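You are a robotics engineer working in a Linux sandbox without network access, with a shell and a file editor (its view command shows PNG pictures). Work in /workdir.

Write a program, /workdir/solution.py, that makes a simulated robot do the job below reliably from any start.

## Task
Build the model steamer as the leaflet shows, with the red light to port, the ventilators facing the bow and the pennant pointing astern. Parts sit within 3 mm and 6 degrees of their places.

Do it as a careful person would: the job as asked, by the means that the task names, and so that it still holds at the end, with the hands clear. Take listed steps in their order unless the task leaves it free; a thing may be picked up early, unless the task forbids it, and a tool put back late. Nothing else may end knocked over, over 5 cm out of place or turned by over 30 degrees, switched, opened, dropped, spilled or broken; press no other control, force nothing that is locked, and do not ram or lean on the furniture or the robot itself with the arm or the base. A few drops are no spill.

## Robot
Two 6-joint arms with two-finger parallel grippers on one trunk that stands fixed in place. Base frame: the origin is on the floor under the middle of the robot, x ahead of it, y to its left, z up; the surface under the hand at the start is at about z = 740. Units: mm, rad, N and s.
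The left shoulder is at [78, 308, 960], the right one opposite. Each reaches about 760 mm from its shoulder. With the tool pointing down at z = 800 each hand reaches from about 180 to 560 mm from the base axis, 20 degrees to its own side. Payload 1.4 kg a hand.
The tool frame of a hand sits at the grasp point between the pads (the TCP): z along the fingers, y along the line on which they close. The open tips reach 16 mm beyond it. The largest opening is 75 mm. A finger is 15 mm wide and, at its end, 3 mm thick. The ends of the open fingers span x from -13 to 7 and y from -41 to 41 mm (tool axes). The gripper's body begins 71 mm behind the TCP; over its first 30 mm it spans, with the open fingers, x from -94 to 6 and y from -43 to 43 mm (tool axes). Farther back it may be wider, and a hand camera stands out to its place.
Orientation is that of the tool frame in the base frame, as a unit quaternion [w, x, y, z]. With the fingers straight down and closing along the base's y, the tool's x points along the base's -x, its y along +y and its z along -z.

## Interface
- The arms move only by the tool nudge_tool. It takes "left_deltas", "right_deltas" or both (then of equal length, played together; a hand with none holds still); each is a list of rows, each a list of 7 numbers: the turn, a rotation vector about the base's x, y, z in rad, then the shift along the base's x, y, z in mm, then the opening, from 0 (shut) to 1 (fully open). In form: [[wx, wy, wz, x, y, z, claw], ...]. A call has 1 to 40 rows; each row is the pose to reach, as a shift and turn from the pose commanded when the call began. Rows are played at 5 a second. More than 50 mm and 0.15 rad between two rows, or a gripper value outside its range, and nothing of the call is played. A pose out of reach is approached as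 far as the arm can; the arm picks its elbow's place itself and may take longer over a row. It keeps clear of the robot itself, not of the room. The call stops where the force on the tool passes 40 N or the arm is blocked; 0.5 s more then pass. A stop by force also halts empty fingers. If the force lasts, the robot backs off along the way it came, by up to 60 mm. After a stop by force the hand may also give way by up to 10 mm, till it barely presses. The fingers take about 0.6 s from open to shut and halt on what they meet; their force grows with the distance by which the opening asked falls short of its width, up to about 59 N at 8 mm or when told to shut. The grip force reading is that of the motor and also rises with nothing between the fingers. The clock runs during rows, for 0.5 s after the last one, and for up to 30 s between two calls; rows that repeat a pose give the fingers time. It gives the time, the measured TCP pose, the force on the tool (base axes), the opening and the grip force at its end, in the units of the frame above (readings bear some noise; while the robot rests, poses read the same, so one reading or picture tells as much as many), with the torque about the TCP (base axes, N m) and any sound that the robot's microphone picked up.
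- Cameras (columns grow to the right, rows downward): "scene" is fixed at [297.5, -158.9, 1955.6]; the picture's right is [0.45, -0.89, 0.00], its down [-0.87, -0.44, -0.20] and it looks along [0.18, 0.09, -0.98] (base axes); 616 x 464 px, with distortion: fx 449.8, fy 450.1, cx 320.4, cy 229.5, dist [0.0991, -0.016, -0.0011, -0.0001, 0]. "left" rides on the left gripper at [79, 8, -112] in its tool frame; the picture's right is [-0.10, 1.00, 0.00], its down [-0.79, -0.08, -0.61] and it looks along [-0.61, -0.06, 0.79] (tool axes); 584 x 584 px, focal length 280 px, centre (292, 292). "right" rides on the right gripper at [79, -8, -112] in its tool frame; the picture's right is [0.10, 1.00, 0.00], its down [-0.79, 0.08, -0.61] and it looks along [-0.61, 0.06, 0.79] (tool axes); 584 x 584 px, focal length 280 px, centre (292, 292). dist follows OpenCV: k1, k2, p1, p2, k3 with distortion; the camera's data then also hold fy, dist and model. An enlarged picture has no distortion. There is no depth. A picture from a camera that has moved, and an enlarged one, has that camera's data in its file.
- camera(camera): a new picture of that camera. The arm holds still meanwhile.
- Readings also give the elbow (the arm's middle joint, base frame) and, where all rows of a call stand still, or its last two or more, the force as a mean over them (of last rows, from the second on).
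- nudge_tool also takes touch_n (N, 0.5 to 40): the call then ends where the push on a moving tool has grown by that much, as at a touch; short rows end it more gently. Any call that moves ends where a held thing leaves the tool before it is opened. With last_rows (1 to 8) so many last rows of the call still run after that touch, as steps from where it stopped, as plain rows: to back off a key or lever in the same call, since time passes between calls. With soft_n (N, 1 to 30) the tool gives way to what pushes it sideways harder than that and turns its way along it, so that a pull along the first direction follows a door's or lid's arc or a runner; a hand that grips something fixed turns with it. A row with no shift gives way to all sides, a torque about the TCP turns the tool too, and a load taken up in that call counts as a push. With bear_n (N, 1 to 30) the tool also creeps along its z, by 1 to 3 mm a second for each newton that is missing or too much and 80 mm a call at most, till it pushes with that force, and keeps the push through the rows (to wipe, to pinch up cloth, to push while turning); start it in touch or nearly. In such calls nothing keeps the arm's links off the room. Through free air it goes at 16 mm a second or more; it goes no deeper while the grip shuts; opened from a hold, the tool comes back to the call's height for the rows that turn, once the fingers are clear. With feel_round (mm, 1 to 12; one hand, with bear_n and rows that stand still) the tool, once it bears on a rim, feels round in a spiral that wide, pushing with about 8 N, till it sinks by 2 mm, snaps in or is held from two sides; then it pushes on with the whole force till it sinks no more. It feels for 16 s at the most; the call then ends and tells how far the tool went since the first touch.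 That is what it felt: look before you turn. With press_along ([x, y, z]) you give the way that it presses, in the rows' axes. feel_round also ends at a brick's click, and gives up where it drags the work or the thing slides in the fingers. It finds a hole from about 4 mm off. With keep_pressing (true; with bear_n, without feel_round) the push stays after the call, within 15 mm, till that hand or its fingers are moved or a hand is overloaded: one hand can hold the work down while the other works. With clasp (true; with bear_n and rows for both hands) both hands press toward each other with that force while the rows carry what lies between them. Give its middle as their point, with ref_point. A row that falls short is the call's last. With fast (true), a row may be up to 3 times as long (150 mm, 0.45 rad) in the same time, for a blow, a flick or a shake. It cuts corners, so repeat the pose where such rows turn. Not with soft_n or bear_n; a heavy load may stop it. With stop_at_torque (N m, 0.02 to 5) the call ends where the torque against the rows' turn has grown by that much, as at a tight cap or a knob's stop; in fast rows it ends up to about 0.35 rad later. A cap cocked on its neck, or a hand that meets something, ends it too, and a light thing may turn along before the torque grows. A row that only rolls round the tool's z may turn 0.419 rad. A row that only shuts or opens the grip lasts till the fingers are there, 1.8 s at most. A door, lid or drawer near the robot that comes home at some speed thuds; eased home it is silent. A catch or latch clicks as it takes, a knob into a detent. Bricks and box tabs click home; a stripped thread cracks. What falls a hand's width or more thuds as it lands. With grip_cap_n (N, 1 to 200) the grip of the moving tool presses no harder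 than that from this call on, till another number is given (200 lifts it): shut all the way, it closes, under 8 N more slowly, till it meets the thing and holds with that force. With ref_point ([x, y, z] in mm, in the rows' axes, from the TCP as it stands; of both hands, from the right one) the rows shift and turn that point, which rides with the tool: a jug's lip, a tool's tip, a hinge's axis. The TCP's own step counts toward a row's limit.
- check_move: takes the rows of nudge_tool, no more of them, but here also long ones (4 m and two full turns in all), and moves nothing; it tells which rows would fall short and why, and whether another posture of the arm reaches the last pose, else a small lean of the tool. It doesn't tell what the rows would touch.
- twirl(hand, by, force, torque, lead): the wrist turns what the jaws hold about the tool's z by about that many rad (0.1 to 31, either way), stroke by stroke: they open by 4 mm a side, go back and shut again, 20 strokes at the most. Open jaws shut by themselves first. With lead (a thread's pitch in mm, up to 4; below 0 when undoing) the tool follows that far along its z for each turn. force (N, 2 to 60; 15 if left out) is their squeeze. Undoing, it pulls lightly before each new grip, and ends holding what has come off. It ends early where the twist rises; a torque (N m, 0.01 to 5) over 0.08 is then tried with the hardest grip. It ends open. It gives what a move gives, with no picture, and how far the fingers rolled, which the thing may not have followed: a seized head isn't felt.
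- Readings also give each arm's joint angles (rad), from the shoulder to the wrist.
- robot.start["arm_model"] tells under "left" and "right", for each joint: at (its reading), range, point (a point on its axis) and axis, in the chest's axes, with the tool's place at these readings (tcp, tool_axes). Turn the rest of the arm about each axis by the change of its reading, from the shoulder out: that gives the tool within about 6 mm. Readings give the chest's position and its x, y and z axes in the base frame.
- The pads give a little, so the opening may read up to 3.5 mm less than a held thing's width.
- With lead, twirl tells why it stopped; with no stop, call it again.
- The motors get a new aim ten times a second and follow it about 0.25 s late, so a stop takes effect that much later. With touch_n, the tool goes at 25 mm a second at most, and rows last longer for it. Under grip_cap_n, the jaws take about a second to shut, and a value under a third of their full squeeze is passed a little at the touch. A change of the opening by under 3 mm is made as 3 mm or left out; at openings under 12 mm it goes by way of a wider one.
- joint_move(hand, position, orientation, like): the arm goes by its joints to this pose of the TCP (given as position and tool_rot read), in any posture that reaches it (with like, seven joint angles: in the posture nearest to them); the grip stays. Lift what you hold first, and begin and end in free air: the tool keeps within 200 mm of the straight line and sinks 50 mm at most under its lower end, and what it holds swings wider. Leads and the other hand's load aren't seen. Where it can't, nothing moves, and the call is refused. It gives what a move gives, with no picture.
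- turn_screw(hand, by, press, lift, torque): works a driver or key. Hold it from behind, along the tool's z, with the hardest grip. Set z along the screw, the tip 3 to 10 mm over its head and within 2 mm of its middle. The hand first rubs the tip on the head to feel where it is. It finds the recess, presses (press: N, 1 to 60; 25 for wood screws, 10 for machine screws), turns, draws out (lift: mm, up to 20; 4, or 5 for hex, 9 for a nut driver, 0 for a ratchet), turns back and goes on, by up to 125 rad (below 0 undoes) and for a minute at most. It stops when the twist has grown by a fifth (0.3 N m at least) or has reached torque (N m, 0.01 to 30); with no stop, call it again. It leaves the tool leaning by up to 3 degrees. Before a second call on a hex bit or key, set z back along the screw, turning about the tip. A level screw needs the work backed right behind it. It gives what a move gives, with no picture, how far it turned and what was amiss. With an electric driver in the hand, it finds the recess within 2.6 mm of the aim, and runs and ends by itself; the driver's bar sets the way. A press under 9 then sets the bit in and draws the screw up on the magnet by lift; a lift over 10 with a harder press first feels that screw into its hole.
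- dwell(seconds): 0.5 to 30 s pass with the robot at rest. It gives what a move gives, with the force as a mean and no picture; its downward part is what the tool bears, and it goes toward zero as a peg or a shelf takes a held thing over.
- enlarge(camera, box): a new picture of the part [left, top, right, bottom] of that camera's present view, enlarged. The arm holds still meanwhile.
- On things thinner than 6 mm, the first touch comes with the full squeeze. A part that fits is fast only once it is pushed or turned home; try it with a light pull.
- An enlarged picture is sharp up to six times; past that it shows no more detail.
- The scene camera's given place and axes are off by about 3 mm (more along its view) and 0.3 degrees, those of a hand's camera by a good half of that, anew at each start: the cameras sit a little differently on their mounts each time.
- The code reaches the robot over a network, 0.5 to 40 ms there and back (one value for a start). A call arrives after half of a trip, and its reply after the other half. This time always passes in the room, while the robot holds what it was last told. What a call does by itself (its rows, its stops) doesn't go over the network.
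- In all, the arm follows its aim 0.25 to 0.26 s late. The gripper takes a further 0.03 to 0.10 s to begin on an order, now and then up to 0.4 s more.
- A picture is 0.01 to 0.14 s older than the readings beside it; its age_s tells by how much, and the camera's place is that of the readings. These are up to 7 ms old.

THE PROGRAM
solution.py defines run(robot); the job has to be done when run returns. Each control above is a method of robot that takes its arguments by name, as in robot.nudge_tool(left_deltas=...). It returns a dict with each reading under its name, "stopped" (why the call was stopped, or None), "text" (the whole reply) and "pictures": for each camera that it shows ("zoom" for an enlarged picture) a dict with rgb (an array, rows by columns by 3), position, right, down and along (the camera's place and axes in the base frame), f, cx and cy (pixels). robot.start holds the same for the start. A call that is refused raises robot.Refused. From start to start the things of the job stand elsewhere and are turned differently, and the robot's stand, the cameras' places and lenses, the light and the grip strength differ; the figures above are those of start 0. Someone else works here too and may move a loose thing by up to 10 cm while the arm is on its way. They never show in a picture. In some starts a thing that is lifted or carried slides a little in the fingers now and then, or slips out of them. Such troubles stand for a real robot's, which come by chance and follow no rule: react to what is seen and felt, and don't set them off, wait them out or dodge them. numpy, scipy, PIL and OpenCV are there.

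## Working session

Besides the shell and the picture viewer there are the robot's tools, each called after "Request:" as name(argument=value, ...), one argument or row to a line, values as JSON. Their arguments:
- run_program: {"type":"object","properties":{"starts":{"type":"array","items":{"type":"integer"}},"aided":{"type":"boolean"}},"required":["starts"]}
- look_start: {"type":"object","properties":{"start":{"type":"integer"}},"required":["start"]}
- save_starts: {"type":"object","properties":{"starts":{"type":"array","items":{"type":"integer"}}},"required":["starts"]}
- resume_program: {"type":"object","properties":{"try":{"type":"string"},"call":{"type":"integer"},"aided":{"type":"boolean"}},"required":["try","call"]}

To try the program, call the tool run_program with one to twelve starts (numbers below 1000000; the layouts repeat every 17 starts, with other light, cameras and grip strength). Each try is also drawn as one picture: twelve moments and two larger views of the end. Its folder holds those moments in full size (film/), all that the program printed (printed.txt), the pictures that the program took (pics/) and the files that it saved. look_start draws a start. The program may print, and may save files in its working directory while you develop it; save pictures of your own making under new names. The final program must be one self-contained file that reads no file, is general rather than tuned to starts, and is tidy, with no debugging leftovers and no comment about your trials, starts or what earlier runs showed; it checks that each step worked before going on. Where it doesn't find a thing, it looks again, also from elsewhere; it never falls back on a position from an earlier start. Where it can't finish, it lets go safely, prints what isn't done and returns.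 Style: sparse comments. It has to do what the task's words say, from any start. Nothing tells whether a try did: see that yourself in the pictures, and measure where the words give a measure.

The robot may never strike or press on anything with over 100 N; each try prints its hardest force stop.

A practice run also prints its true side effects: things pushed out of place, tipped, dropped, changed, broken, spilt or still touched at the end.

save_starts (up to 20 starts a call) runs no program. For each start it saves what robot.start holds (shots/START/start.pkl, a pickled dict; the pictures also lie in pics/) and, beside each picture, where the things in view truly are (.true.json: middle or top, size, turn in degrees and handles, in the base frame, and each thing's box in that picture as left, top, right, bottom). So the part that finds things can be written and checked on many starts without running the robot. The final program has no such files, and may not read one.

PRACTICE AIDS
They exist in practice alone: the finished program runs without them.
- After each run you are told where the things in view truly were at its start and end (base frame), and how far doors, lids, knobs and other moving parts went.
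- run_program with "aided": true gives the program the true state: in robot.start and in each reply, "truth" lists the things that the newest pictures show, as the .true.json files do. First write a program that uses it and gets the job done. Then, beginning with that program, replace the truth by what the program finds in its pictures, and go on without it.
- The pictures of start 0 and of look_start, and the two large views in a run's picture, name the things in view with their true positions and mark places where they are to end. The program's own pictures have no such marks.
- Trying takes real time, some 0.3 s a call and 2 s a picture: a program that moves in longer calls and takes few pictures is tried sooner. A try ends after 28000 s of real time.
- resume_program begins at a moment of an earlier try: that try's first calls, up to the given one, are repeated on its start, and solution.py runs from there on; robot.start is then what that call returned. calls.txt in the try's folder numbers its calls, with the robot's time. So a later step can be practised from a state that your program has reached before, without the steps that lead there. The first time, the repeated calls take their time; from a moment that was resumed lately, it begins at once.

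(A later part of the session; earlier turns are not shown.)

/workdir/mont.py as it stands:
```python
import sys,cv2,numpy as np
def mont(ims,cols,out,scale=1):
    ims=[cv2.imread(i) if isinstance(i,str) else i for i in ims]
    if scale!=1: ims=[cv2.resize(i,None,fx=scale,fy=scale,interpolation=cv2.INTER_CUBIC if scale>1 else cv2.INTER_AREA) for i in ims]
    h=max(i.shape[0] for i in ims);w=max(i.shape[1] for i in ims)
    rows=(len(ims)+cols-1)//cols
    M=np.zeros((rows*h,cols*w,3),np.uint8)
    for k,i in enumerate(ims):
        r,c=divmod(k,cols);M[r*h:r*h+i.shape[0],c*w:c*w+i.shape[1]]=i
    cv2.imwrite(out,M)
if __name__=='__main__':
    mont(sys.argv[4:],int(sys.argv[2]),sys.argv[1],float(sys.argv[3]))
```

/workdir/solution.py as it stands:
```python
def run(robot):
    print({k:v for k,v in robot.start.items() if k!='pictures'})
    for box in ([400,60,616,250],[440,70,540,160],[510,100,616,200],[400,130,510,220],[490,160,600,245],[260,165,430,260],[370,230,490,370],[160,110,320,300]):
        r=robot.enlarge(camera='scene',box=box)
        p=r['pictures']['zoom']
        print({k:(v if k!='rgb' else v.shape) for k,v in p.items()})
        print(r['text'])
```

View /workdir/v/a.png

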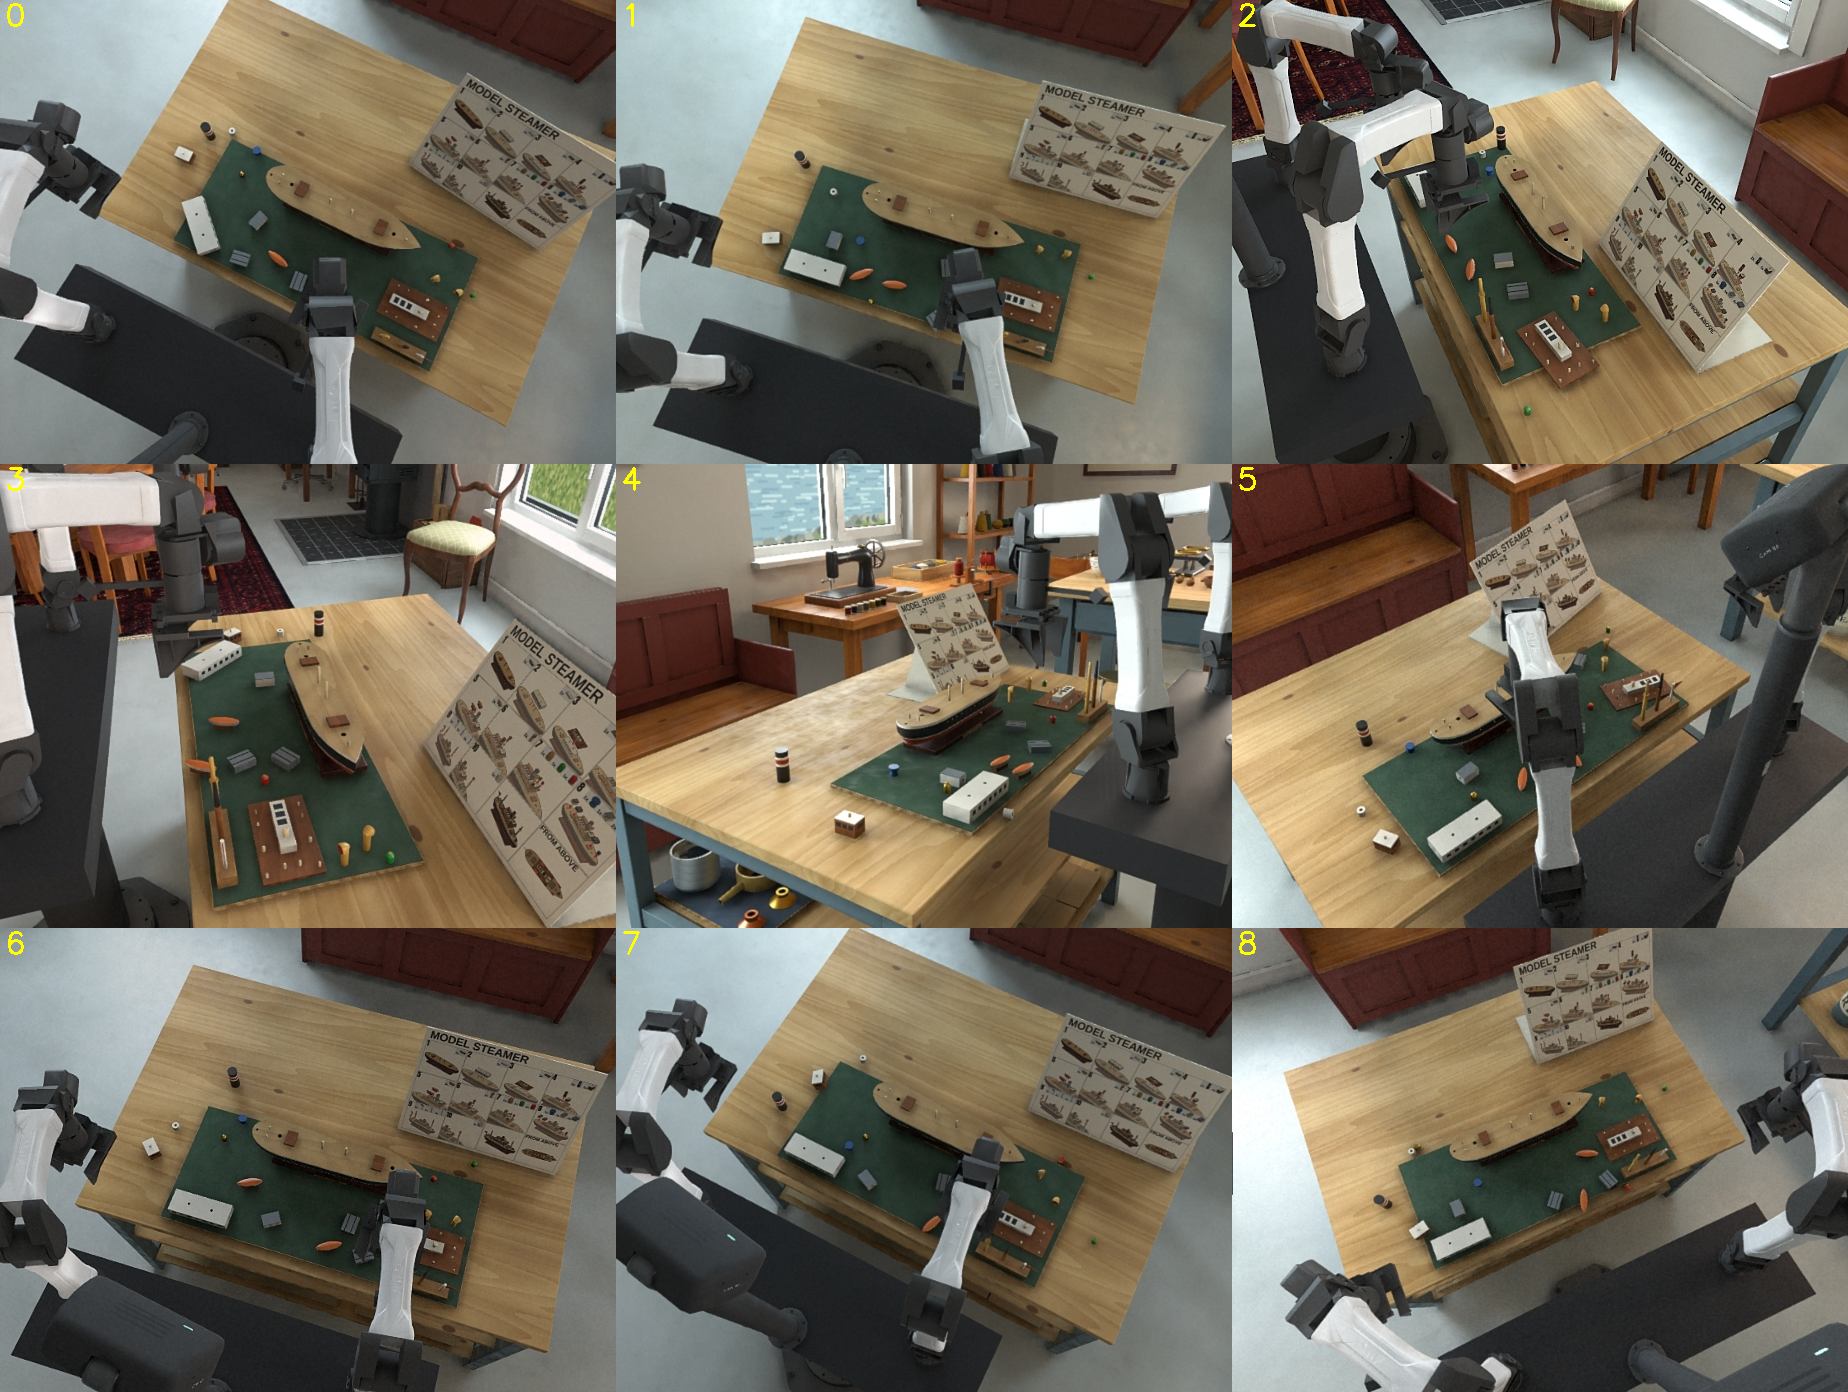

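View /workdir/v/b.png

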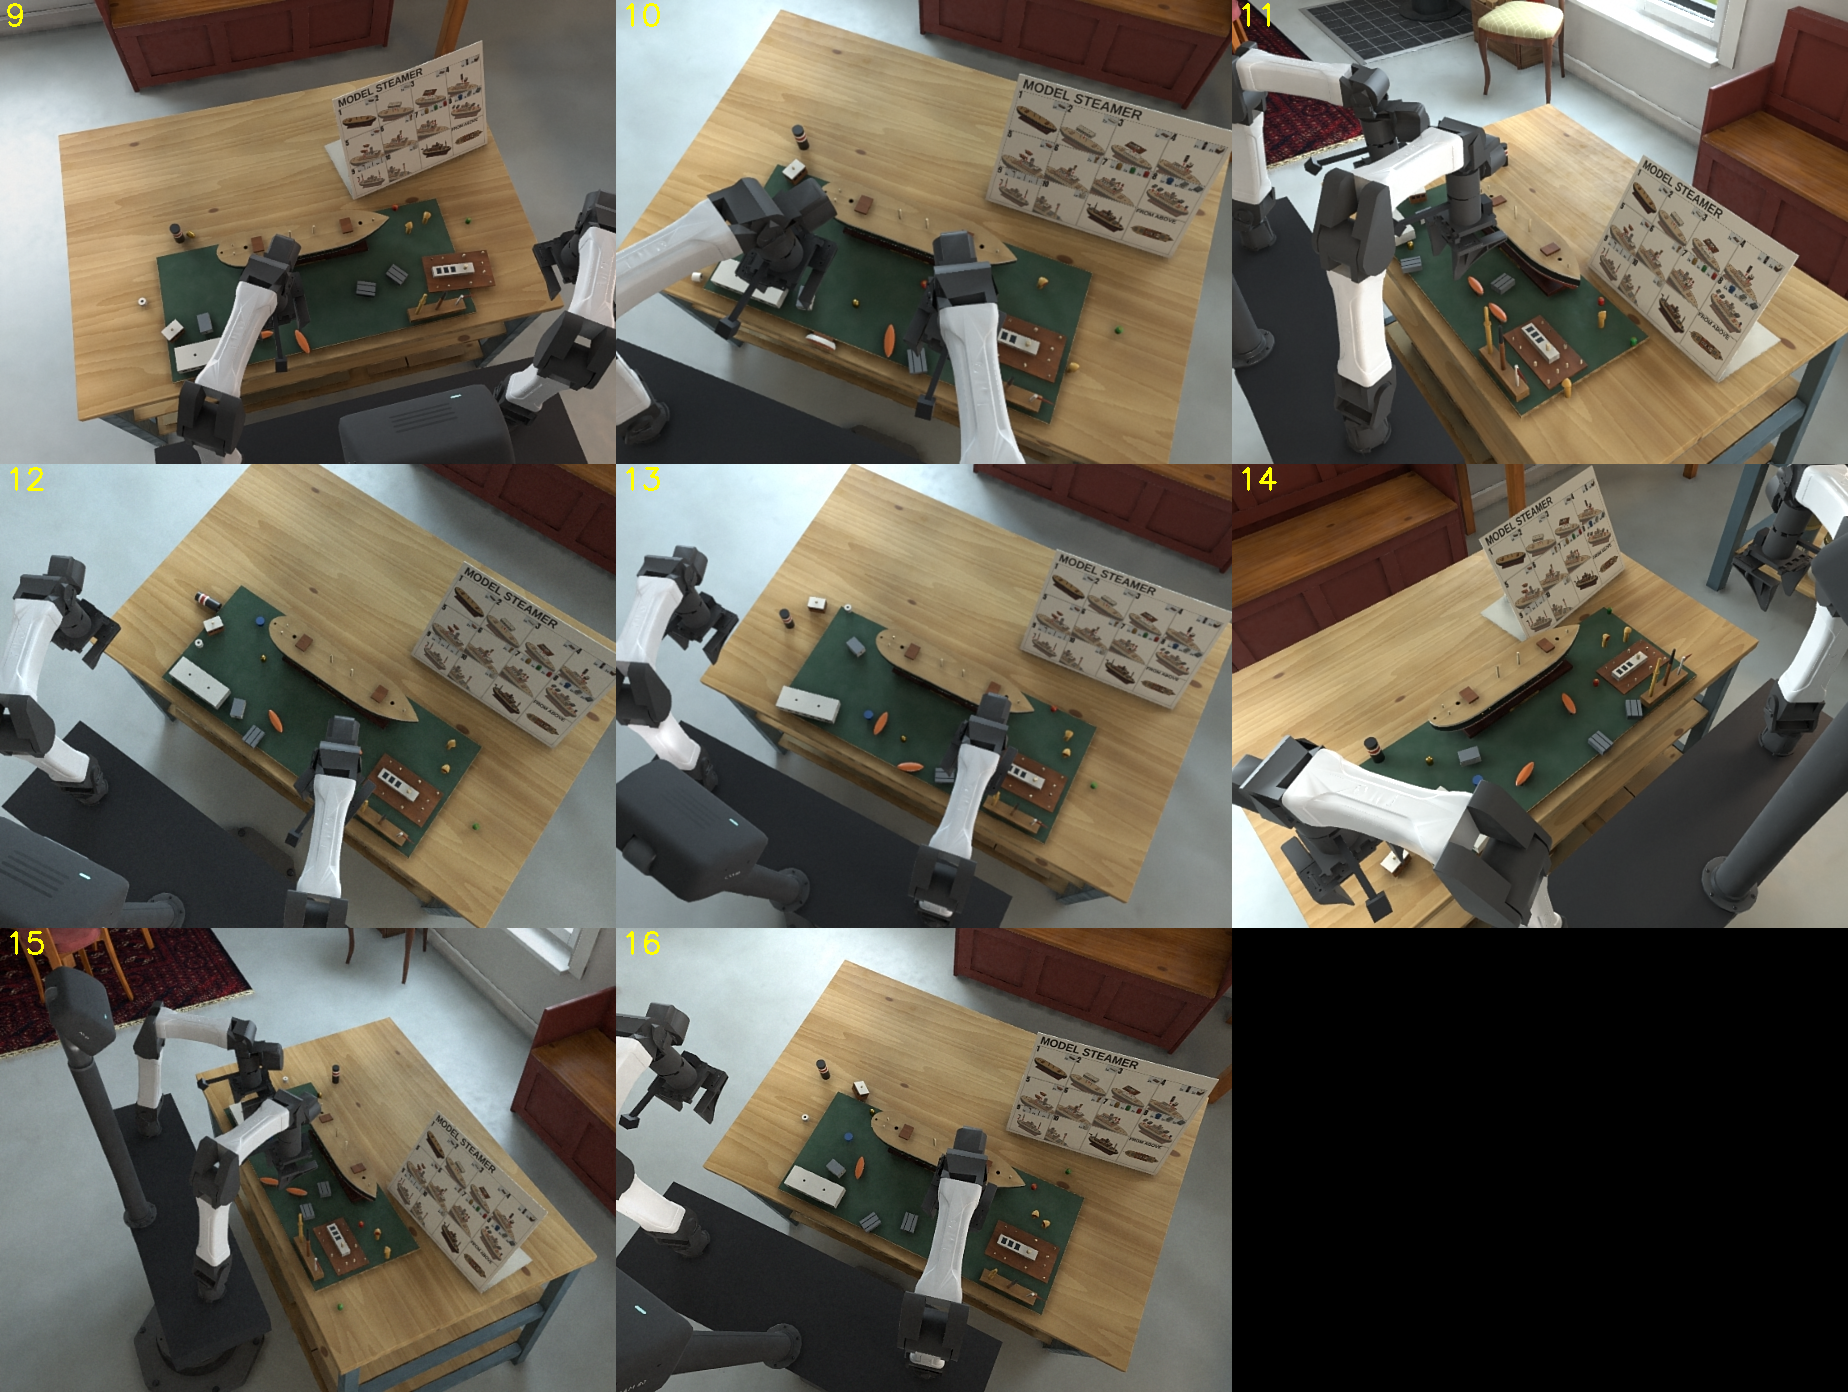

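```bash
cd /workdir; cat > t2.py <<'E'
import json,collections
by=collections.defaultdict(list)
for s in range(17):
    seen={}
    for c in ('scene','left','right'):
        for t in json.load(open(f'shots/{s}/pics/000_{c}.true.json'))['things']:
            seen[(t['name'],tuple(t['centre']))]=t
    for (n,c),t in seen.items(): by[n].append((s,t))
for n,l in by.items():
    print(n,l[0][1]['size'],len(l))
    print('  ',' | '.join(f"{s}:{t['centre'][0]:.0f},{t['centre'][1]:.0f},{t['foot_top_z'][0]:.0f},y{t['yaw']:.0f}"+(f",TILT{t['tilt']}" if t['tilt'] else '') for s,t in l))
E
python3 t2.py; python3 -c "
import pickle;d=pickle.load(open('/workdir/shots/0/start.pkl','rb'));print(d['arm_model']['right'])"
```

```text
long saloon [150.0, 56.0, 28.0] 17
   0:384,247,750,y47 | 1:360,255,750,y-90 | 2:360,255,750,y-90 | 3:380,228,750,y-139 | 4:360,305,750,y-90 | 5:360,305,750,y-90 | 6:360,205,750,y-90 | 7:360,205,750,y-90 | 8:410,305,750,y-90 | 9:360,305,750,y-90 | 10:360,305,750,y-90 | 11:360,305,750,y-90 | 12:410,305,750,y-90 | 13:353,222,750,y-78 | 14:390,260,750,y13 | 15:360,305,750,y-90 | 16:310,155,750,y-90
boat deck [170.0, 98.0, 36.0] 17
   0:440,-360,750,y-90 | 1:440,-310,750,y-90 | 2:452,-382,750,y-83 | 3:440,-360,750,y-90 | 4:450,-322,750,y91 | 5:435,-289,750,y74 | 6:440,-360,750,y-90 | 7:440,-360,750,y-90 | 8:490,-260,750,y-90 | 9:428,-348,750,y-96 | 10:440,-260,750,y-90 | 11:440,-260,750,y-90 | 12:490,-260,750,y-90 | 13:440,-360,750,y-90 | 14:440,-310,750,y-90 | 15:440,-260,750,y-90 | 16:390,-410,750,y-90
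wheelhouse [30.0, 44.0, 38.0] 17
   0:539,388,740,y3 | 1:400,397,740,y-159 | 2:475,325,750,y153 | 3:442,353,740,y-57 | 4:504,503,740,y-85 | 5:448,443,740,y-63 | 6:479,391,740,y136 | 7:561,315,740,y-60,TILT17 | 8:480,398,750,y-167 | 9:433,379,750,y32 | 10:632,343,750,y73 | 11:466,374,750,y75 | 12:553,376,750,y59 | 13:614,356,740,y17 | 14:403,397,740,y15 | 15:481,397,750,y179 | 16:621,186,740,y-38,TILT25
stern cabin [28.0, 44.0, 22.0] 17
   0:466,117,750,y74 | 1:445,235,750,y-90 | 2:449,-104,750,y73 | 3:489,112,750,y-95 | 4:440,261,750,y-88 | 5:486,214,750,y-174 | 6:386,29,750,y32 | 7:365,47,750,y155 | 8:495,285,750,y-90 | 9:436,303,750,y-86 | 10:370,185,750,y104 | 11:445,285,750,y-90 | 12:414,186,750,y-66 | 13:552,198,750,y160 | 14:495,160,750,y-22 | 15:466,222,750,y-97 | 16:379,132,750,y165
funnel [26.0, 26.0, 68.0] 17
   0:626,358,740,y-105 | 1:633,397,740,y-130 | 2:631,337,750,y-50 | 3:679,335,740,y44 | 4:747,427,740,y-156 | 5:735,339,740,y-31 | 6:736,257,740,y17 | 7:447,368,740,y-19 | 8:596,463,740,y28 | 9:687,334,740,y135 | 10:716,369,740,y-59 | 11:757,394,740,y-130 | 12:601,437,735,y5,TILT90 | 13:533,397,740,y-97 | 14:630,308,750,y132 | 15:729,374,740,y18 | 16:628,311,740,y-1
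brass binnacle [15.0, 15.0, 20.0] 16
   0:561,220,750,y176 | 1:319,86,750,y112 | 3:559,191,750,y164 | 4:429,301,750,y106 | 5:424,240,750,y-28 | 6:563,222,750,y160 | 7:469,113,750,y-38 | 8:727,329,737,y164,TILT90 | 9:688,303,738,y-47,TILT90 | 10:396,84,750,y-22 | 11:360,201,750,y-91 | 12:558,218,750,y171 | 13:386,-37,750,y-171 | 14:545,231,750,y-141 | 15:639,315,750,y-132 | 16:573,124,750,y-162
capstan [22.0, 21.0, 19.0] 17
   0:641,214,750,y83 | 1:466,167,750,y-66 | 2:551,234,750,y46 | 3:641,201,750,y93 | 4:560,300,750,y39 | 5:637,275,750,y49 | 6:629,193,750,y142 | 7:426,138,750,y-103 | 8:541,206,750,y54 | 9:431,216,750,y60 | 10:448,203,750,y176 | 11:464,229,750,y-141 | 12:635,287,750,y45 | 13:400,72,750,y-153 | 14:433,182,750,y-151 | 15:409,206,750,y-173 | 16:475,145,750,y-90
red side light [13.0, 13.0, 19.0] 17
   0:640,-380,750,y-72 | 1:446,-136,750,y146 | 2:591,-283,750,y-145 | 3:431,-225,750,y151 | 4:402,-150,750,y20 | 5:463,-149,750,y-122 | 6:616,-333,750,y54 | 7:661,-383,738,y92,TILT90 | 8:350,-185,739,y91,TILT93 | 9:638,-241,750,y-27 | 10:487,-34,750,y121 | 11:622,-225,750,y-94 | 12:415,-162,750,y-28 | 13:636,-341,750,y150 | 14:460,-197,750,y-130 | 15:525,-223,750,y103 | 16:562,-376,750,y-48
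cowl ventilator [15.0, 18.0, 44.0] 34
   0:534,-374,750,y-53 | 0:531,-442,750,y147 | 1:587,-303,750,y96 | 1:597,-373,750,y1 | 2:537,-305,750,y180 | 2:581,-361,750,y97 | 3:564,-414,750,y40 | 3:521,-433,750,y-164 | 4:562,-233,750,y-170 | 4:556,-338,750,y-31 | 5:547,-277,750,y-36 | 5:604,-336,750,y-148 | 6:511,-340,750,y92 | 6:514,-408,750,y-37 | 7:588,-350,750,y-87 | 7:537,-415,750,y-180 | 8:618,-233,750,y-25 | 8:581,-341,750,y118 | 9:582,-307,750,y-40 | 9:564,-256,750,y10 | 10:430,-369,740,y-111 | 10:574,-263,750,y-129 | 11:418,-369,740,y92 | 11:580,-276,750,y-40 | 12:645,-292,750,y-51 | 12:587,-315,750,y-180 | 13:580,-401,750,y2 | 13:537,-415,750,y-180 | 14:537,-305,750,y180 | 14:514,-360,750,y-70 | 15:548,-279,750,y-127 | 15:544,-346,750,y138 | 16:487,-405,750,y180 | 16:475,-439,750,y131
lifeboat [66.0, 20.0, 22.0] 34
   0:396,19,750,y-101 | 0:408,-158,750,y-180 | 1:380,133,750,y-52 | 1:380,40,750,y102 | 2:366,-102,750,y63 | 2:355,0,750,y-90 | 3:321,-164,750,y-34 | 3:378,-36,750,y160 | 4:336,158,750,y-102 | 4:391,153,750,y81 | 5:387,131,750,y135 | 5:361,0,750,y173 | 6:462,113,750,y-65 | 6:363,-128,750,y-62 | 7:363,-239,750,y4 | 7:339,-161,750,y157 | 8:366,-49,750,y-26 | 8:489,-120,750,y-114 | 9:375,178,750,y85 | 9:335,81,750,y-164 | 10:348,-14,750,y-162 | 10:304,118,736,y90,TILT82 | 11:412,-123,750,y92 | 11:415,-23,750,y87 | 12:442,89,750,y-115 | 12:502,-99,750,y87 | 13:394,32,750,y1 | 13:329,-88,750,y-63 | 14:378,98,750,y107 | 14:453,-99,750,y163 | 15:399,-40,750,y142 | 15:341,30,750,y142 | 16:433,-186,750,y91 | 16:407,73,750,y-163
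hatch cover [34.0, 46.0, 16.0] 34
   0:353,111,750,y10 | 0:368,-57,750,y-83 | 1:468,-82,750,y-69 | 1:324,-94,750,y-39 | 2:441,-205,750,y72 | 2:380,113,750,y-59 | 3:480,-176,750,y-145 | 3:397,-162,750,y-71 | 4:459,-59,750,y-71 | 4:361,20,750,y128 | 5:427,-67,750,y139 | 5:614,-241,750,y-149 | 6:434,-163,750,y-95 | 6:369,-214,750,y32 | 7:452,-228,750,y121 | 7:451,-135,750,y-75 | 8:393,-142,750,y105 | 8:401,25,750,y-132 | 9:432,-105,750,y-21 | 9:451,-191,750,y128 | 10:436,-83,750,y164 | 10:332,-80,750,y-61 | 11:331,137,750,y70 | 11:473,-47,750,y-78 | 12:361,-93,740,y165,TILT26 | 12:380,111,750,y89 | 13:350,-173,750,y25 | 13:465,-172,750,y168 | 14:329,-83,750,y92 | 14:343,-207,750,y48 | 15:481,-62,750,y-13 | 15:400,-116,750,y-10 | 16:287,-23,750,y61 | 16:330,-116,750,y-82
green side light [13.0, 13.0, 19.0] 17
   0:545,-484,740,y107 | 1:565,-456,740,y94 | 2:337,-483,740,y-36 | 3:591,-448,750,y-92 | 4:549,-431,740,y-3 | 5:668,-407,740,y66 | 6:692,-425,740,y-39 | 7:495,-545,740,y53 | 8:588,-443,740,y101 | 9:560,-422,740,y-173 | 10:542,-439,740,y-119 | 11:603,-355,750,y104 | 12:520,-447,740,y76 | 13:501,-509,740,y-65 | 14:617,-403,750,y-19 | 15:357,-427,740,y144 | 16:648,-445,740,y110
foremast [14.0, 14.0, 153.0] 17
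   0:340,-310,750,y-90 | 1:340,-260,750,y-90 | 2:340,-260,750,y-90 | 3:340,-310,750,y-90 | 4:340,-210,750,y-90 | 5:340,-210,750,y-90 | 6:340,-310,750,y-90 | 7:340,-310,750,y-90 | 8:390,-210,750,y-90 | 9:340,-210,750,y-90 | 10:340,-210,750,y-90 | 11:340,-210,750,y-90 | 12:390,-210,750,y-90 | 13:340,-310,750,y-90 | 14:340,-260,750,y-90 | 15:340,-210,750,y-90 | 16:290,-360,750,y-90
mainmast [10.0, 10.0, 145.0] 1
   2:340,-310,750,y-90
{'at': [0.45518, 0.13003, 0.0, 1.55928, 1.47079, 1.5591, 0.45221], 'range': [[-2.58309, 3.01942], [-1.53589, 2.05949], [0.0, 0.0], [0.03491, 3.05433], [-1.53589, 1.53589], [0.03491, 3.10669], [-2.05949, 2.05949]], 'point': [[60.0, -300.0, -40.9], [78.0, -291.2, 0.0], [78.0, -291.2, 0.0], [108.7, -276.1, 261.8], [333.6, -166.1, 292.4], [367.9, -149.3, 217.7], [331.6, -166.6, 183.1]], 'axis': [[0.0, 0.0, 1.0], [-0.4396, 0.8982, 0.0], [0.0, 0.0, 0.0], [-0.4396, 0.8982, 0.0], [-0.4396, 0.8982, 0.0], [-0.898, -0.4395, 0.0185], [-0.0218, 0.0024, -0.9998]], 'slides': [False, False, False, False, False, False, False], 'tcp': [284.8, -166.4, 53.1], 'tool_axes': [[-0.9998, -0.0029, 0.0218], [-0.0029, 1.0, 0.0025], [-0.0218, 0.0024, -0.9998]]}
```

```bash
cd /workdir; cat > lib0.py <<'E'
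import json,cv2,numpy as np,pickle
from scipy.spatial.transform import Rotation as Rot
def loadcam(path):
    c=json.load(open(path.replace('.png','.json')))
    c={k:(np.array(v) if isinstance(v,list) else v) for k,v in c.items()}
    c['R']=np.array([c['right'],c['down'],c['along']]).T
    return c
def ray(c,u,v):
    K=np.array([[c['f'],0,c['cx']],[0,c.get('fy',c['f']),c['cy']],[0,0,1]])
    p=cv2.undistortPoints(np.array([[[u,v]]],float),K,np.array(c.get('dist',np.zeros(5)),float))[0,0]
    d=c['R']@np.array([p[0],p[1],1]);return d/np.linalg.norm(d)
def onz(c,u,v,z):
    d=ray(c,u,v);return c['position']+d*(z-c['position'][2])/d[2]
def tri(obs):
    A=np.zeros((3,3));b=np.zeros(3)
    for c,u,v in obs:
        d=ray(c,u,v);P=np.eye(3)-np.outer(d,d);A+=P;b+=P@c['position']
    return np.linalg.solve(A,b)
E
python3 - <<'E'
from lib0 import *
c0=loadcam('shots/0/pics/000_scene.png');c3=loadcam('shots/3/pics/000_scene.png')
print(tri([(c0,420,246),(c3,362,740-464)]))
print(tri([(c0,301,188),(c3,309,661-464)]))
print(tri([(c0,387,228),(c3,337,721-464)]))
z=loadcam('runs/002_start0/pics/006_zoom.png')
for n,(u,v) in dict(bow=(1559,463),stern=(829,125),fh=(854,121),p1=(911,123),p2=(891,160),mh=(950,167),h1=(999,188),pg1=(1134,260),pg2=(1234,307),h2=(1372,368),fm=(1433,401),cap=(1490,428)).items():
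    print(n,onz(z,(u-801)/1.3,v/1.3,825).round(1))
E
```

```text
[ 578.99620822 -293.97264026  870.14914921]
[577.48642488  39.78957229 835.93422541]
[ 575.25532567 -202.65043465  848.90529085]
bow [ 580.5 -301.1  825. ]
stern [571.7 139.5 825. ]
fh [580.  128.1 825. ]
p1 [593.2  99.3 825. ]
p2 [569.2  99.2 825. ]
mh [580.4  68.1 825. ]
h1 [581.8  38.4 825. ]
pg1 [578.6 -46.6 825. ]
pg2 [ 579.5 -107.2  825. ]
h2 [ 582.6 -189.   825. ]
fm [ 580.9 -226.3  825. ]
cap [ 581.3 -260.   825. ]
```

```bash
cd /workdir; cat > t3.py <<'E'
import pickle,numpy as np
from scipy.spatial.transform import Rotation as Rot
np.set_printoptions(suppress=True,precision=3,linewidth=150)
for s in (0,4,8):
  d=pickle.load(open(f'shots/{s}/start.pkl','rb'))
  for h in ('left','right'):
    m=d['arm_model'][h]
    idx=[0,1,3,4,5,6]
    P=np.array(m['point'])[idx];A=np.array(m['axis'])[idx];q=np.array(m['at'])[idx]
    A/=np.linalg.norm(A,axis=1)[:,None]
    # bring to zero config
    tcp=np.array(m['tcp']);T=np.array(m['tool_axes']).T
    for j in range(5,-1,-1):
        R=Rot.from_rotvec(-q[j]*A[j]).as_matrix()
        tcp=P[j]+R@(tcp-P[j]);T=R@T
        for k in range(j+1,6):
            P[k]=P[j]+R@(P[k]-P[j]);A[k]=R@A[k]
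    print(s,h);print(np.c_[P,A]);print(tcp,T.T.ravel())
E
python3 t3.py
```

```text
0 left
[[ 60.    300.    -40.9     0.      0.     -1.   ]
 [ 80.038 299.989  -0.     -0.      1.      0.   ]
 [ 80.012 299.952 264.048  -0.      1.      0.   ]
 [ 20.023 299.978 509.063  -0.      1.      0.   ]
 [-19.439 299.938 583.086  -1.     -0.      0.   ]
 [ 20.094 264.651 583.159  -0.      1.     -0.   ]]
[ 64.102 133.635 583.184] [ 1.  0.  0.  0.  0.  1.  0. -1.  0.]
0 right
[[  60.    -300.     -40.9      0.       0.       1.   ]
 [  80.036 -300.009    0.       0.       1.       0.   ]
 [  80.014 -299.942  264.026    0.       1.      -0.   ]
 [  20.027 -300.004  509.012    0.       1.      -0.   ]
 [ -19.543 -299.992  582.992    1.      -0.       0.   ]
 [  20.021 -264.652  582.987    0.       1.      -0.   ]]
[  63.983 -133.665  582.97 ] [ 1. -0.  0.  0. -0. -1.  0.  1. -0.]
4 left
[[ 60.    300.    -40.9     0.      0.     -1.   ]
 [ 79.97  299.938   0.      0.      1.      0.   ]
 [ 79.958 299.958 263.965   0.      1.      0.   ]
 [ 19.915 299.997 509.024   0.      1.      0.   ]
 [-19.548 300.009 583.001  -1.      0.     -0.   ]
 [ 19.903 264.686 582.998   0.      1.     -0.   ]]
[ 63.946 133.726 582.977] [ 1.  0.  0. -0.  0.  1. -0. -1.  0.]
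4 right
[[  60.    -300.     -40.9      0.       0.       1.   ]
 [  80.025 -300.01    -0.       0.       1.       0.   ]
 [  80.001 -299.985  263.963    0.       1.       0.   ]
 [  19.921 -299.986  508.971    0.       1.       0.   ]
 [ -19.564 -299.977  582.999    1.      -0.       0.   ]
 [  19.967 -264.7    583.029    0.       1.      -0.   ]]
[  63.909 -133.623  583.018] [ 1.  0.  0.  0. -0. -1.  0.  1. -0.]
8 left
[[ 60.    300.    -40.9     0.      0.     -1.   ]
 [ 80.002 299.972  -0.     -0.      1.      0.   ]
 [ 79.982 299.998 263.963  -0.      1.      0.   ]
 [ 19.901 299.957 508.955  -0.      1.      0.   ]
 [-19.612 300.001 583.028  -1.     -0.     -0.   ]
 [ 19.872 264.776 582.979  -0.      1.     -0.   ]]
[ 63.945 133.714 583.   ] [ 1.  0.  0. -0.  0.  1.  0. -1.  0.]
8 right
[[  60.    -300.     -40.9      0.       0.       1.   ]
 [  79.997 -299.973    0.      -0.       1.       0.   ]
 [  79.926 -299.955  264.032   -0.       1.      -0.   ]
 [  19.997 -299.988  509.081   -0.       1.      -0.   ]
 [ -19.54  -299.991  583.083    1.       0.      -0.   ]
 [  19.994 -264.684  583.053    0.       1.       0.   ]]
[  64.012 -133.707  583.159] [ 1.  0. -0. -0.  0. -1.  0.  1.  0.]
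```

```bash
cd /workdir; mkdir -p src; cat > src/k0.py <<'E'
import math, pickle
import cv2
import numpy as np
from scipy.spatial.transform import Rotation as Rot
np.set_printoptions(suppress=True,precision=2,linewidth=170)
SIDE={'right':1.0,'left':-1.0}
QMIN=np.array([-2.58,-1.535,0.25,-1.535,-1.535,-2.059])
QMAX=np.array([2.58,2.059,3.054,1.535,1.535,2.059])
TIP=np.array([44.0,0,166.35])
def rx(a):
    c,s=math.cos(a),math.sin(a);return np.array([[1,0,0],[0,c,-s],[0,s,c]])
def ry(a):
    c,s=math.cos(a),math.sin(a);return np.array([[c,0,s],[0,1,0],[-s,0,c]])
def rz(a):
    c,s=math.cos(a),math.sin(a);return np.array([[c,-s,0],[s,c,0],[0,0,1]])
def pose(p=(0,0,0),R=None):
    T=np.eye(4);T[:3,3]=p
    if R is not None:T[:3,:3]=R
    return T
def inv(T):
    return pose(-T[:3,:3].T@T[:3,3],T[:3,:3].T)
def rotvec(R): return Rot.from_matrix(R).as_rotvec()
def rotmat(w): return cv2.Rodrigues(np.asarray(w,float))[0]
def fk(hand,q):
    A=rz(q[0]);R=A@ry(q[1]+q[2]+q[3])@rx(q[4])@rz(q[5])
    w=np.array([20.,0,0])+ry(q[1])@[0,0,264]+ry(q[1]+q[2])@[-60,0,245]+ry(q[1]+q[2]+q[3])@[0,0,74]
    return pose(np.array([60,-300*SIDE[hand],960])+A@w+R@TIP,R)
def ik(hand,T):
    R=T[:3,:3];w=T[:3,3]-R@TIP-[60,-300*SIDE[hand],960]
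    a=math.atan2(w[1],w[0]);M=rz(-a)@R
    s=math.atan2(M[0,2],M[2,2])%(2*math.pi)
    b=-math.asin(max(-1,min(1,M[1,2])));r=math.atan2(M[1,0],M[1,1])
    x=math.hypot(w[0],w[1])-20-74*math.sin(s);z=w[2]-74*math.cos(s)
    l2=math.hypot(60,245);c=(x*x+z*z-264**2-l2*l2)/(2*264*l2)
    if abs(c)>1:return None
    e=math.acos(c);q2=math.atan2(x,z)-math.atan2(l2*math.sin(e),264+l2*c);q3=e+math.atan2(60,245)
    q=np.array([a,q2,q3,s-q2-q3,b,r])
    return q if (q>=QMIN).all() and (q<=QMAX).all() else None
def tool(p,yaw=0,tilt=0,lean=0):
    return pose(p,rz(yaw)@ry(math.pi-tilt)@rx(lean))
def read_q(r,hand):
    j=r[hand+'_joint angles'];s=SIDE[hand]
    return np.array([s*j[0],j[1],j[3],j[4],s*(j[5]-math.pi/2),s*j[6]])
def read_T(r,hand):
    w,x,y,z=r[hand+'_tool_rot']
    return pose(r[hand+'_position'],Rot.from_quat([x,y,z,w]).as_matrix())
class Rig:
    def __init__(s,robot):
        s.robot=robot;s.r=robot.start;s.cmd={h:read_T(s.r,h) for h in SIDE};s.claw={h:1.0 for h in SIDE};s.log=[];s.np=0
    def rec(s,kind,r,**kw):
        if r.get('pictures'): s.np+=1
        s.log.append(dict(kind=kind,r={k:v for k,v in r.items() if k!='pictures'},pics=list(r.get('pictures',{})),cmd={h:T.copy() for h,T in s.cmd.items()},**kw))
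    def play(s,hand,Ts,claw=None,**kw):
        if claw is not None:s.claw[hand]=claw
        C=s.cmd[hand]
        rows=[[*map(float,rotvec(T[:3,:3]@C[:3,:3].T)),*map(float,T[:3,3]-C[:3,3]),s.claw[hand]] for T in Ts]
        s.r=s.robot.nudge_tool(**{hand+'_deltas':rows},**kw)
        s.cmd[hand]=Ts[-1].copy();s.rec('move',s.r,hand=hand)
        return s.r
    def move(s,hand,T,claw=None,step=30,hold=1,**kw):
        qa,qb=ik(hand,s.cmd[hand]),ik(hand,T)
        assert qb is not None,'no ik'
        C=s.cmd[hand]
        n=int(max(np.linalg.norm(T[:3,3]-C[:3,3])/step,np.linalg.norm(rotvec(T[:3,:3]@C[:3,:3].T))/0.1,np.abs(qa-qb).max()/0.08))+1
        Ts=[fk(hand,qa+(qb-qa)*(i+1)/n) for i in range(n)]+[T]*hold
        for i in range(0,len(Ts),40): s.play(hand,Ts[i:i+40],claw,**kw)
        return s.r
    def cam(s,c):
        r=s.robot.camera(camera=c);s.rec('cam',r,cam=c);return r['pictures'][c]
    def zoom(s,c,box):
        r=s.robot.enlarge(camera=c,box=[int(b) for b in box]);s.rec('zoom',r,cam=c);return r['pictures']['zoom']
    def save(s): pickle.dump(s.log,open('log.pkl','wb'))
E
cat > e1.py <<'E'
def run(robot):
    g=Rig(robot);d=math.radians
    for h in SIDE: print(h,(fk(h,read_q(g.r,h))-read_T(g.r,h))[:3].ravel())
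    def go(h,T,**kw):
        r=g.move(h,T,**kw);M=read_T(r,h)
        print(h,T[:3,3],'err',M[:3,3]-T[:3,3],np.degrees(rotvec(M[:3,:3]@T[:3,:3].T)),'dq',np.degrees(read_q(r,h)-ik(h,T)),r[h+'_ft_force'],list(r['pictures']))
        return r
    r=go('right',tool([480,-150,980],0,d(20)));print(r['text'])
    g.cam('right')
    go('right',tool([560,-100,930],d(15),d(30)));g.cam('right')
    go('right',tool([560,-220,900],0,d(30)));g.cam('right')
    go('right',tool([480,-220,1000],0,0));g.cam('right')
    go('right',tool([480,-100,1000],d(-40),d(10)));g.cam('right')
    go('right',tool([480,-100,1000],d(80),d(10)));g.cam('right')
    go('right',tool([400,-330,1000],0,0));g.cam('right')
    go('left',tool([480,100,980],0,d(20)));g.cam('left')
    go('left',tool([560,80,900],d(-15),d(30)));g.cam('left')
    go('left',tool([560,0,930],d(-30),d(35)),claw=0.2);g.cam('left')
    print(robot.check_move(left_deltas=[[0,0,0,200,0,0,1]])['text'])
    T=g.cmd['left'].copy()
    for dx in [1,2,3,4,5,6,5,4,3,2,1,0,-1,-2,-3,-4]:
        U=T.copy();U[0,3]+=dx;go('left',U)
    print(robot.dwell(seconds=2)['text'])
    g.save()
E
cat src/k0.py e1.py > solution.py
```

```text
(no output)
```

Request:
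run_program(
  starts=[0],
)

```text
start 0: the program crashed; ended at 6 s after 6 calls; force stops 0; side effects: none; picture: runs/003_start0/film.png
truly, at the start (base frame, mm): long saloon middle [384.0, 247.0, 764.0], turned 47.0 degrees; boat deck middle [440.0, -360.0, 768.0], turned -90.0 degrees; wheelhouse middle [539.0, 388.0, 759.0], turned 3.0 degrees; stern cabin middle [466.0, 117.0, 761.0], turned 74.0 degrees; funnel middle [626.0, 358.0, 774.0], turned -105.0 degrees; brass binnacle middle [561.0, 220.0, 760.0], turned 176.0 degrees; capstan middle [641.0, 214.0, 759.0], turned 83.0 degrees; red side light middle [640.0, -380.0, 759.0], turned -72.0 degrees; cowl ventilator middle [534.0, -374.0, 772.0], turned -53.0 degrees; lifeboat middle [396.0, 19.0, 761.0], turned -101.0 degrees; hatch cover middle [353.0, 111.0, 758.0], turned 10.0 degrees; green side light middle [545.0, -484.0, 749.0], turned 107.0 degrees; cowl ventilator middle [531.0, -442.0, 772.0], turned 147.0 degrees; lifeboat middle [408.0, -158.0, 761.0], turned -180.0 degrees; hatch cover middle [368.0, -57.0, 758.0], turned -83.0 degrees; foremast middle [340.0, -310.0, 826.0], turned -90.0 degrees
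truly, at the end (base frame, mm): long saloon middle [384.0, 247.0, 764.0], turned 47.0 degrees; boat deck middle [440.0, -360.0, 768.0], turned -90.0 degrees; wheelhouse middle [539.0, 388.0, 759.0], turned 3.0 degrees; stern cabin middle [466.0, 117.0, 761.0], turned 74.0 degrees; funnel middle [626.0, 358.0, 774.0], turned -105.0 degrees; brass binnacle middle [561.0, 220.0, 760.0], turned 176.0 degrees; capstan middle [641.0, 214.0, 759.0], turned 83.0 degrees; red side light middle [640.0, -380.0, 759.0], turned -72.0 degrees; cowl ventilator middle [534.0, -374.0, 772.0], turned -53.0 degrees; lifeboat middle [396.0, 19.0, 761.0], turned -101.0 degrees; hatch cover middle [353.0, 111.0, 758.0], turned 10.0 degrees; green side light middle [545.0, -484.0, 749.0], turned 107.0 degrees; cowl ventilator middle [531.0, -442.0, 772.0], turned 147.0 degrees; lifeboat middle [408.0, -158.0, 761.0], turned -180.0 degrees; hatch cover middle [368.0, -57.0, 758.0], turned -83.0 degrees; mainmast middle [340.0, -360.0, 822.0], turned -90.0 degrees
right [ 0.    0.   -0.   -0.11  0.    0.    0.    0.39  0.    0.    0.   -0.32]
left [-0.    0.   -0.    0.09  0.    0.   -0.   -0.23  0.   -0.    0.    0.18]
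right [ 480. -150.  980.] err [-4.9  2.9  3.8] [ 0.6   0.55 -0.13] dq [ 0.28 -0.37 -0.31  1.15 -0.63  0.61] [-3.5, -0.5, -1.7] []
t: 2.2
left_position: [289.9, 415.2, 1010.4]
left_tool_rot: [-0.007, -0.002, 1.0, 0.001]
left_ft_force: [-0.4, 0.3, -0.8]
left_torque: [0.0, 0.0, 0.03]
left_grip_width: 75.0
left_grasp_force: 0.0
left_joint angles: [-0.394, 0.112, 0.0, 1.588, 1.454, 1.578, -0.391]
left_elbow: [106.0, 319.0, 1222.0]
right_position: [475.1, -147.1, 983.8]
right_tool_rot: [0.169, 0.002, 0.986, 0.005]
right_ft_force: [-3.5, -0.5, -1.7]
right_torque: [0.07, 0.03, -0.02]
right_grip_width: 75.0
right_grasp_force: 0.2
right_joint angles: [0.36, 0.543, 0.0, 1.112, 1.166, 1.679, 0.346]
right_elbow: [205.9, -245.1, 1186.1]
right joints allow a turn about the tool's z of: [1.745, -2.443]
chest position: [0.0, 0.0, 960.1]
chest axes: [[1.0, 0.0, 0.0], [0.0, 1.0, 0.0], [0.0, 0.0, 1.0]]
right [ 560. -100.  930.] err [-3.1 -4.8  2.8] [-0.33  0.06 -0.93] dq [-0.25 -1.14  1.29  0.04  0.61  0.55] [-8.5, -4.3, -2.3] []
right [ 560. -220.  900.] err [-1.7  1.9 -7.8] [-0.15  1.4   0.55] dq [ 0.23  1.31 -0.78  0.81 -0.26 -0.24] [6.1, 1.7, 0.2] []
Traceback (most recent call last):
  File "solution.py", line 84, in run
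    go('right',tool([480,-220,1000],0,0));g.cam('right')
    ~~^^^^^^^^^^^^^^^^^^^^^^^^^^^^^^^^^^^
  File "solution.py", line 77, in go
    r=g.move(h,T,**kw);M=read_T(r,h)
  File "solution.py", line 62, in move
    assert qb is not None,'no ik'
           ^^^^^^^^^^^^^^
AssertionError: no ik
```

```bash
cd /workdir; d=$(ls -d runs/* | tail -1); ls $d $d/pics; cat $d/printed.txt
```

```text
runs/003_start0:
calls.txt
film
film.png
pics
printed.txt
solution.py

runs/003_start0/pics:
000_left.json
000_left.png
000_right.json
000_right.png
000_scene.json
000_scene.png
002_right.json
002_right.png
004_right.json
004_right.png
007_right.json
007_right.png
right [ 0.    0.   -0.   -0.11  0.    0.    0.    0.39  0.    0.    0.   -0.32]
left [-0.    0.   -0.    0.09  0.    0.   -0.   -0.23  0.   -0.    0.    0.18]
right [ 480. -150.  980.] err [-4.9  2.9  3.8] [ 0.6   0.55 -0.13] dq [ 0.28 -0.37 -0.31  1.15 -0.63  0.61] [-3.5, -0.5, -1.7] []
t: 2.2
left_position: [289.9, 415.2, 1010.4]
left_tool_rot: [-0.007, -0.002, 1.0, 0.001]
left_ft_force: [-0.4, 0.3, -0.8]
left_torque: [0.0, 0.0, 0.03]
left_grip_width: 75.0
left_grasp_force: 0.0
left_joint angles: [-0.394, 0.112, 0.0, 1.588, 1.454, 1.578, -0.391]
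left_elbow: [106.0, 319.0, 1222.0]
right_position: [475.1, -147.1, 983.8]
right_tool_rot: [0.169, 0.002, 0.986, 0.005]
right_ft_force: [-3.5, -0.5, -1.7]
right_torque: [0.07, 0.03, -0.02]
right_grip_width: 75.0
right_grasp_force: 0.2
right_joint angles: [0.36, 0.543, 0.0, 1.112, 1.166, 1.679, 0.346]
right_elbow: [205.9, -245.1, 1186.1]
right joints allow a turn about the tool's z of: [1.745, -2.443]
chest position: [0.0, 0.0, 960.1]
chest axes: [[1.0, 0.0, 0.0], [0.0, 1.0, 0.0], [0.0, 0.0, 1.0]]
right [ 560. -100.  930.] err [-3.1 -4.8  2.8] [-0.33  0.06 -0.93] dq [-0.25 -1.14  1.29  0.04  0.61  0.55] [-8.5, -4.3, -2.3] []
right [ 560. -220.  900.] err [-1.7  1.9 -7.8] [-0.15  1.4   0.55] dq [ 0.23  1.31 -0.78  0.81 -0.26 -0.24] [6.1, 1.7, 0.2] []
Traceback (most recent call last):
  File "solution.py", line 84, in run
    go('right',tool([480,-220,1000],0,0));g.cam('right')
    ~~^^^^^^^^^^^^^^^^^^^^^^^^^^^^^^^^^^^
  File "solution.py", line 77, in go
    r=g.move(h,T,**kw);M=read_T(r,h)
  File "solution.py", line 62, in move
    assert qb is not None,'no ik'
           ^^^^^^^^^^^^^^
AssertionError: no ik
```

```bash
cd /workdir; python3 mont.py v/a.png 3 1 runs/003_start0/pics/00[247]_right.png
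```

```text
(no output)
```

View /workdir/v/a.png

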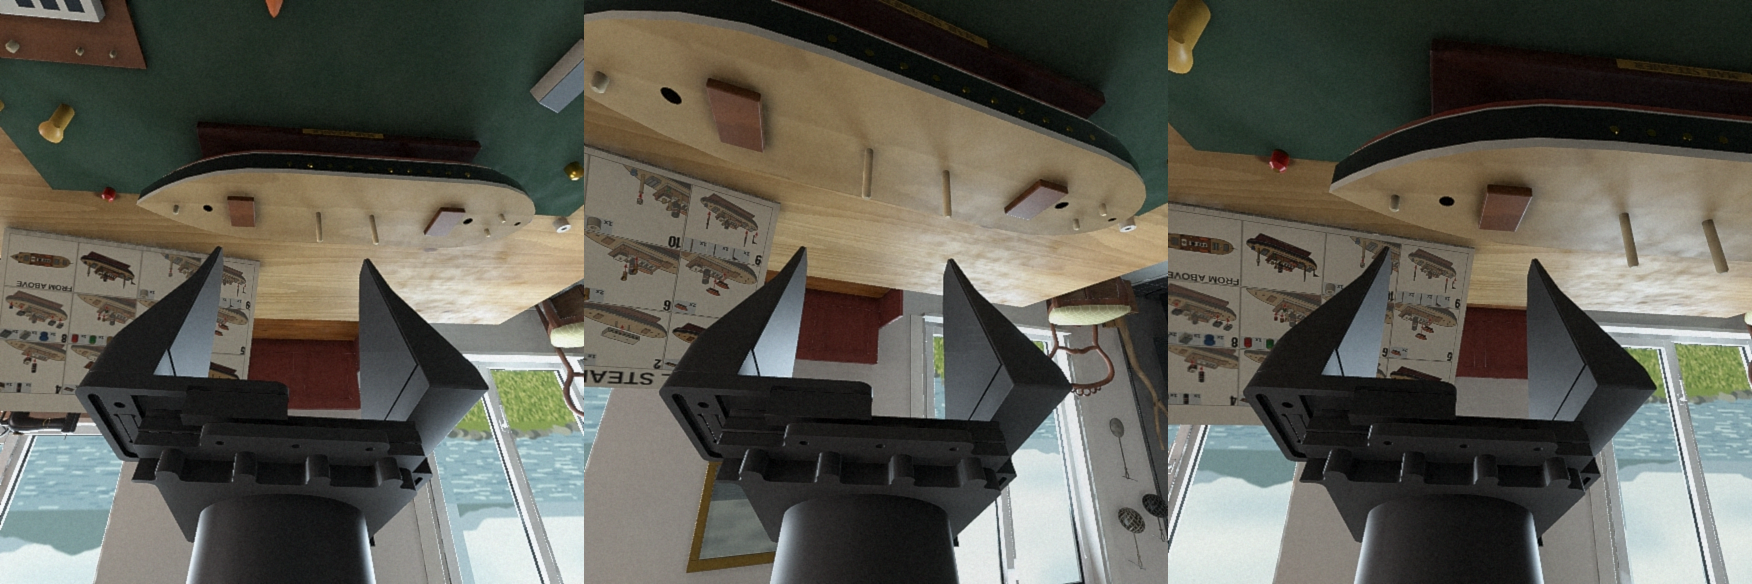

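```bash
cd /workdir; cat >> src/k0.py <<'E'
def camT(p):
    R=np.array([p['right'],p['down'],p['along']],float).T
    u,_,v=np.linalg.svd(R)
    return pose(p['position'],u@v)
def proj(p,P):
    c=(np.asarray(P,float)-p['position'])@camT(p)[:3,:3]
    return np.stack([p['cx']+p['f']*c[...,0]/c[...,2],p['cy']+p['f']*c[...,1]/c[...,2]],-1)
def lookpose(g,hand,P,yaw,tilt,D,up=0.0):
    M=inv(read_T(g.robot.start,hand))@camT(g.robot.start['pictures'][hand])
    T=tool([0,0,0],yaw,tilt);C=T@M
    v=C[:3,:3]@np.array([0,-math.sin(up),math.cos(up)])
    T[:3,3]=np.array(P)-v*D-C[:3,3]
    return T
E
cat > e2.py <<'E'
def run(robot):
    g=Rig(robot);d=math.radians
    things=[(t['name'],t['centre'],max(t['size'])) for t in robot.start['truth']]
    things+=[('lamp',[660,305,748],16),('main',[340,-360,822],150),('flag',[340,-410,800],120),('foretop',[340,-310,880],50),('maintop',[340,-360,880],50),('flagtop',[340,-420,820],60),('rack',[340,-360,765],140)]
    things+=[('bow',[580,-240,830],110),('mid',[580,-77,840],110),('stern',[580,90,830],110)]
    idx=[]
    for n,P,sz in things:
        hand='left' if P[1]>-20 else 'right'
        tall=P[0]<460 and P[1]<-250
        zmin=950 if P[1]<-100 and P[0]<560 else (900 if n in('bow','mid','stern') else 870)
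        for yaw0,tilt0,up in ((-45,15,0.1),(45,15,0.1),(0,-10,0.35)):
            best=None
            for D in (200,220,240,270,300,340):
                for yaw in range(-90,91,15):
                    for tilt in range(-30,46,5):
                        T=lookpose(g,hand,P,d(yaw),d(tilt),D,up)
                        if T[2,3]<zmin or T[0,3]<150 or ik(hand,T) is None: continue
                        c=abs(yaw-yaw0)/30+abs(tilt-tilt0)/15+D/60
                        if best is None or c<best[0]: best=(c,T,D)
            if best is None: print('none',n);continue
            _,T,D=best
            if zmin<950:
                pass
            g.move(hand,T)
            p=g.cam(hand)
            u=proj(p,P);hw=max(49,p['f']*(sz*0.65+D*0.07)/D)
            u=np.clip(u,hw,584-hw)
            g.zoom(hand,[u[0]-hw,u[1]-hw,u[0]+hw,u[1]+hw])
            g.log[-1]['name']=n
            print(n,hand,len(g.log),T[:3,3],D)
    g.save()
E
cat src/k0.py e2.py > solution.py
```

```text
(no output)
```

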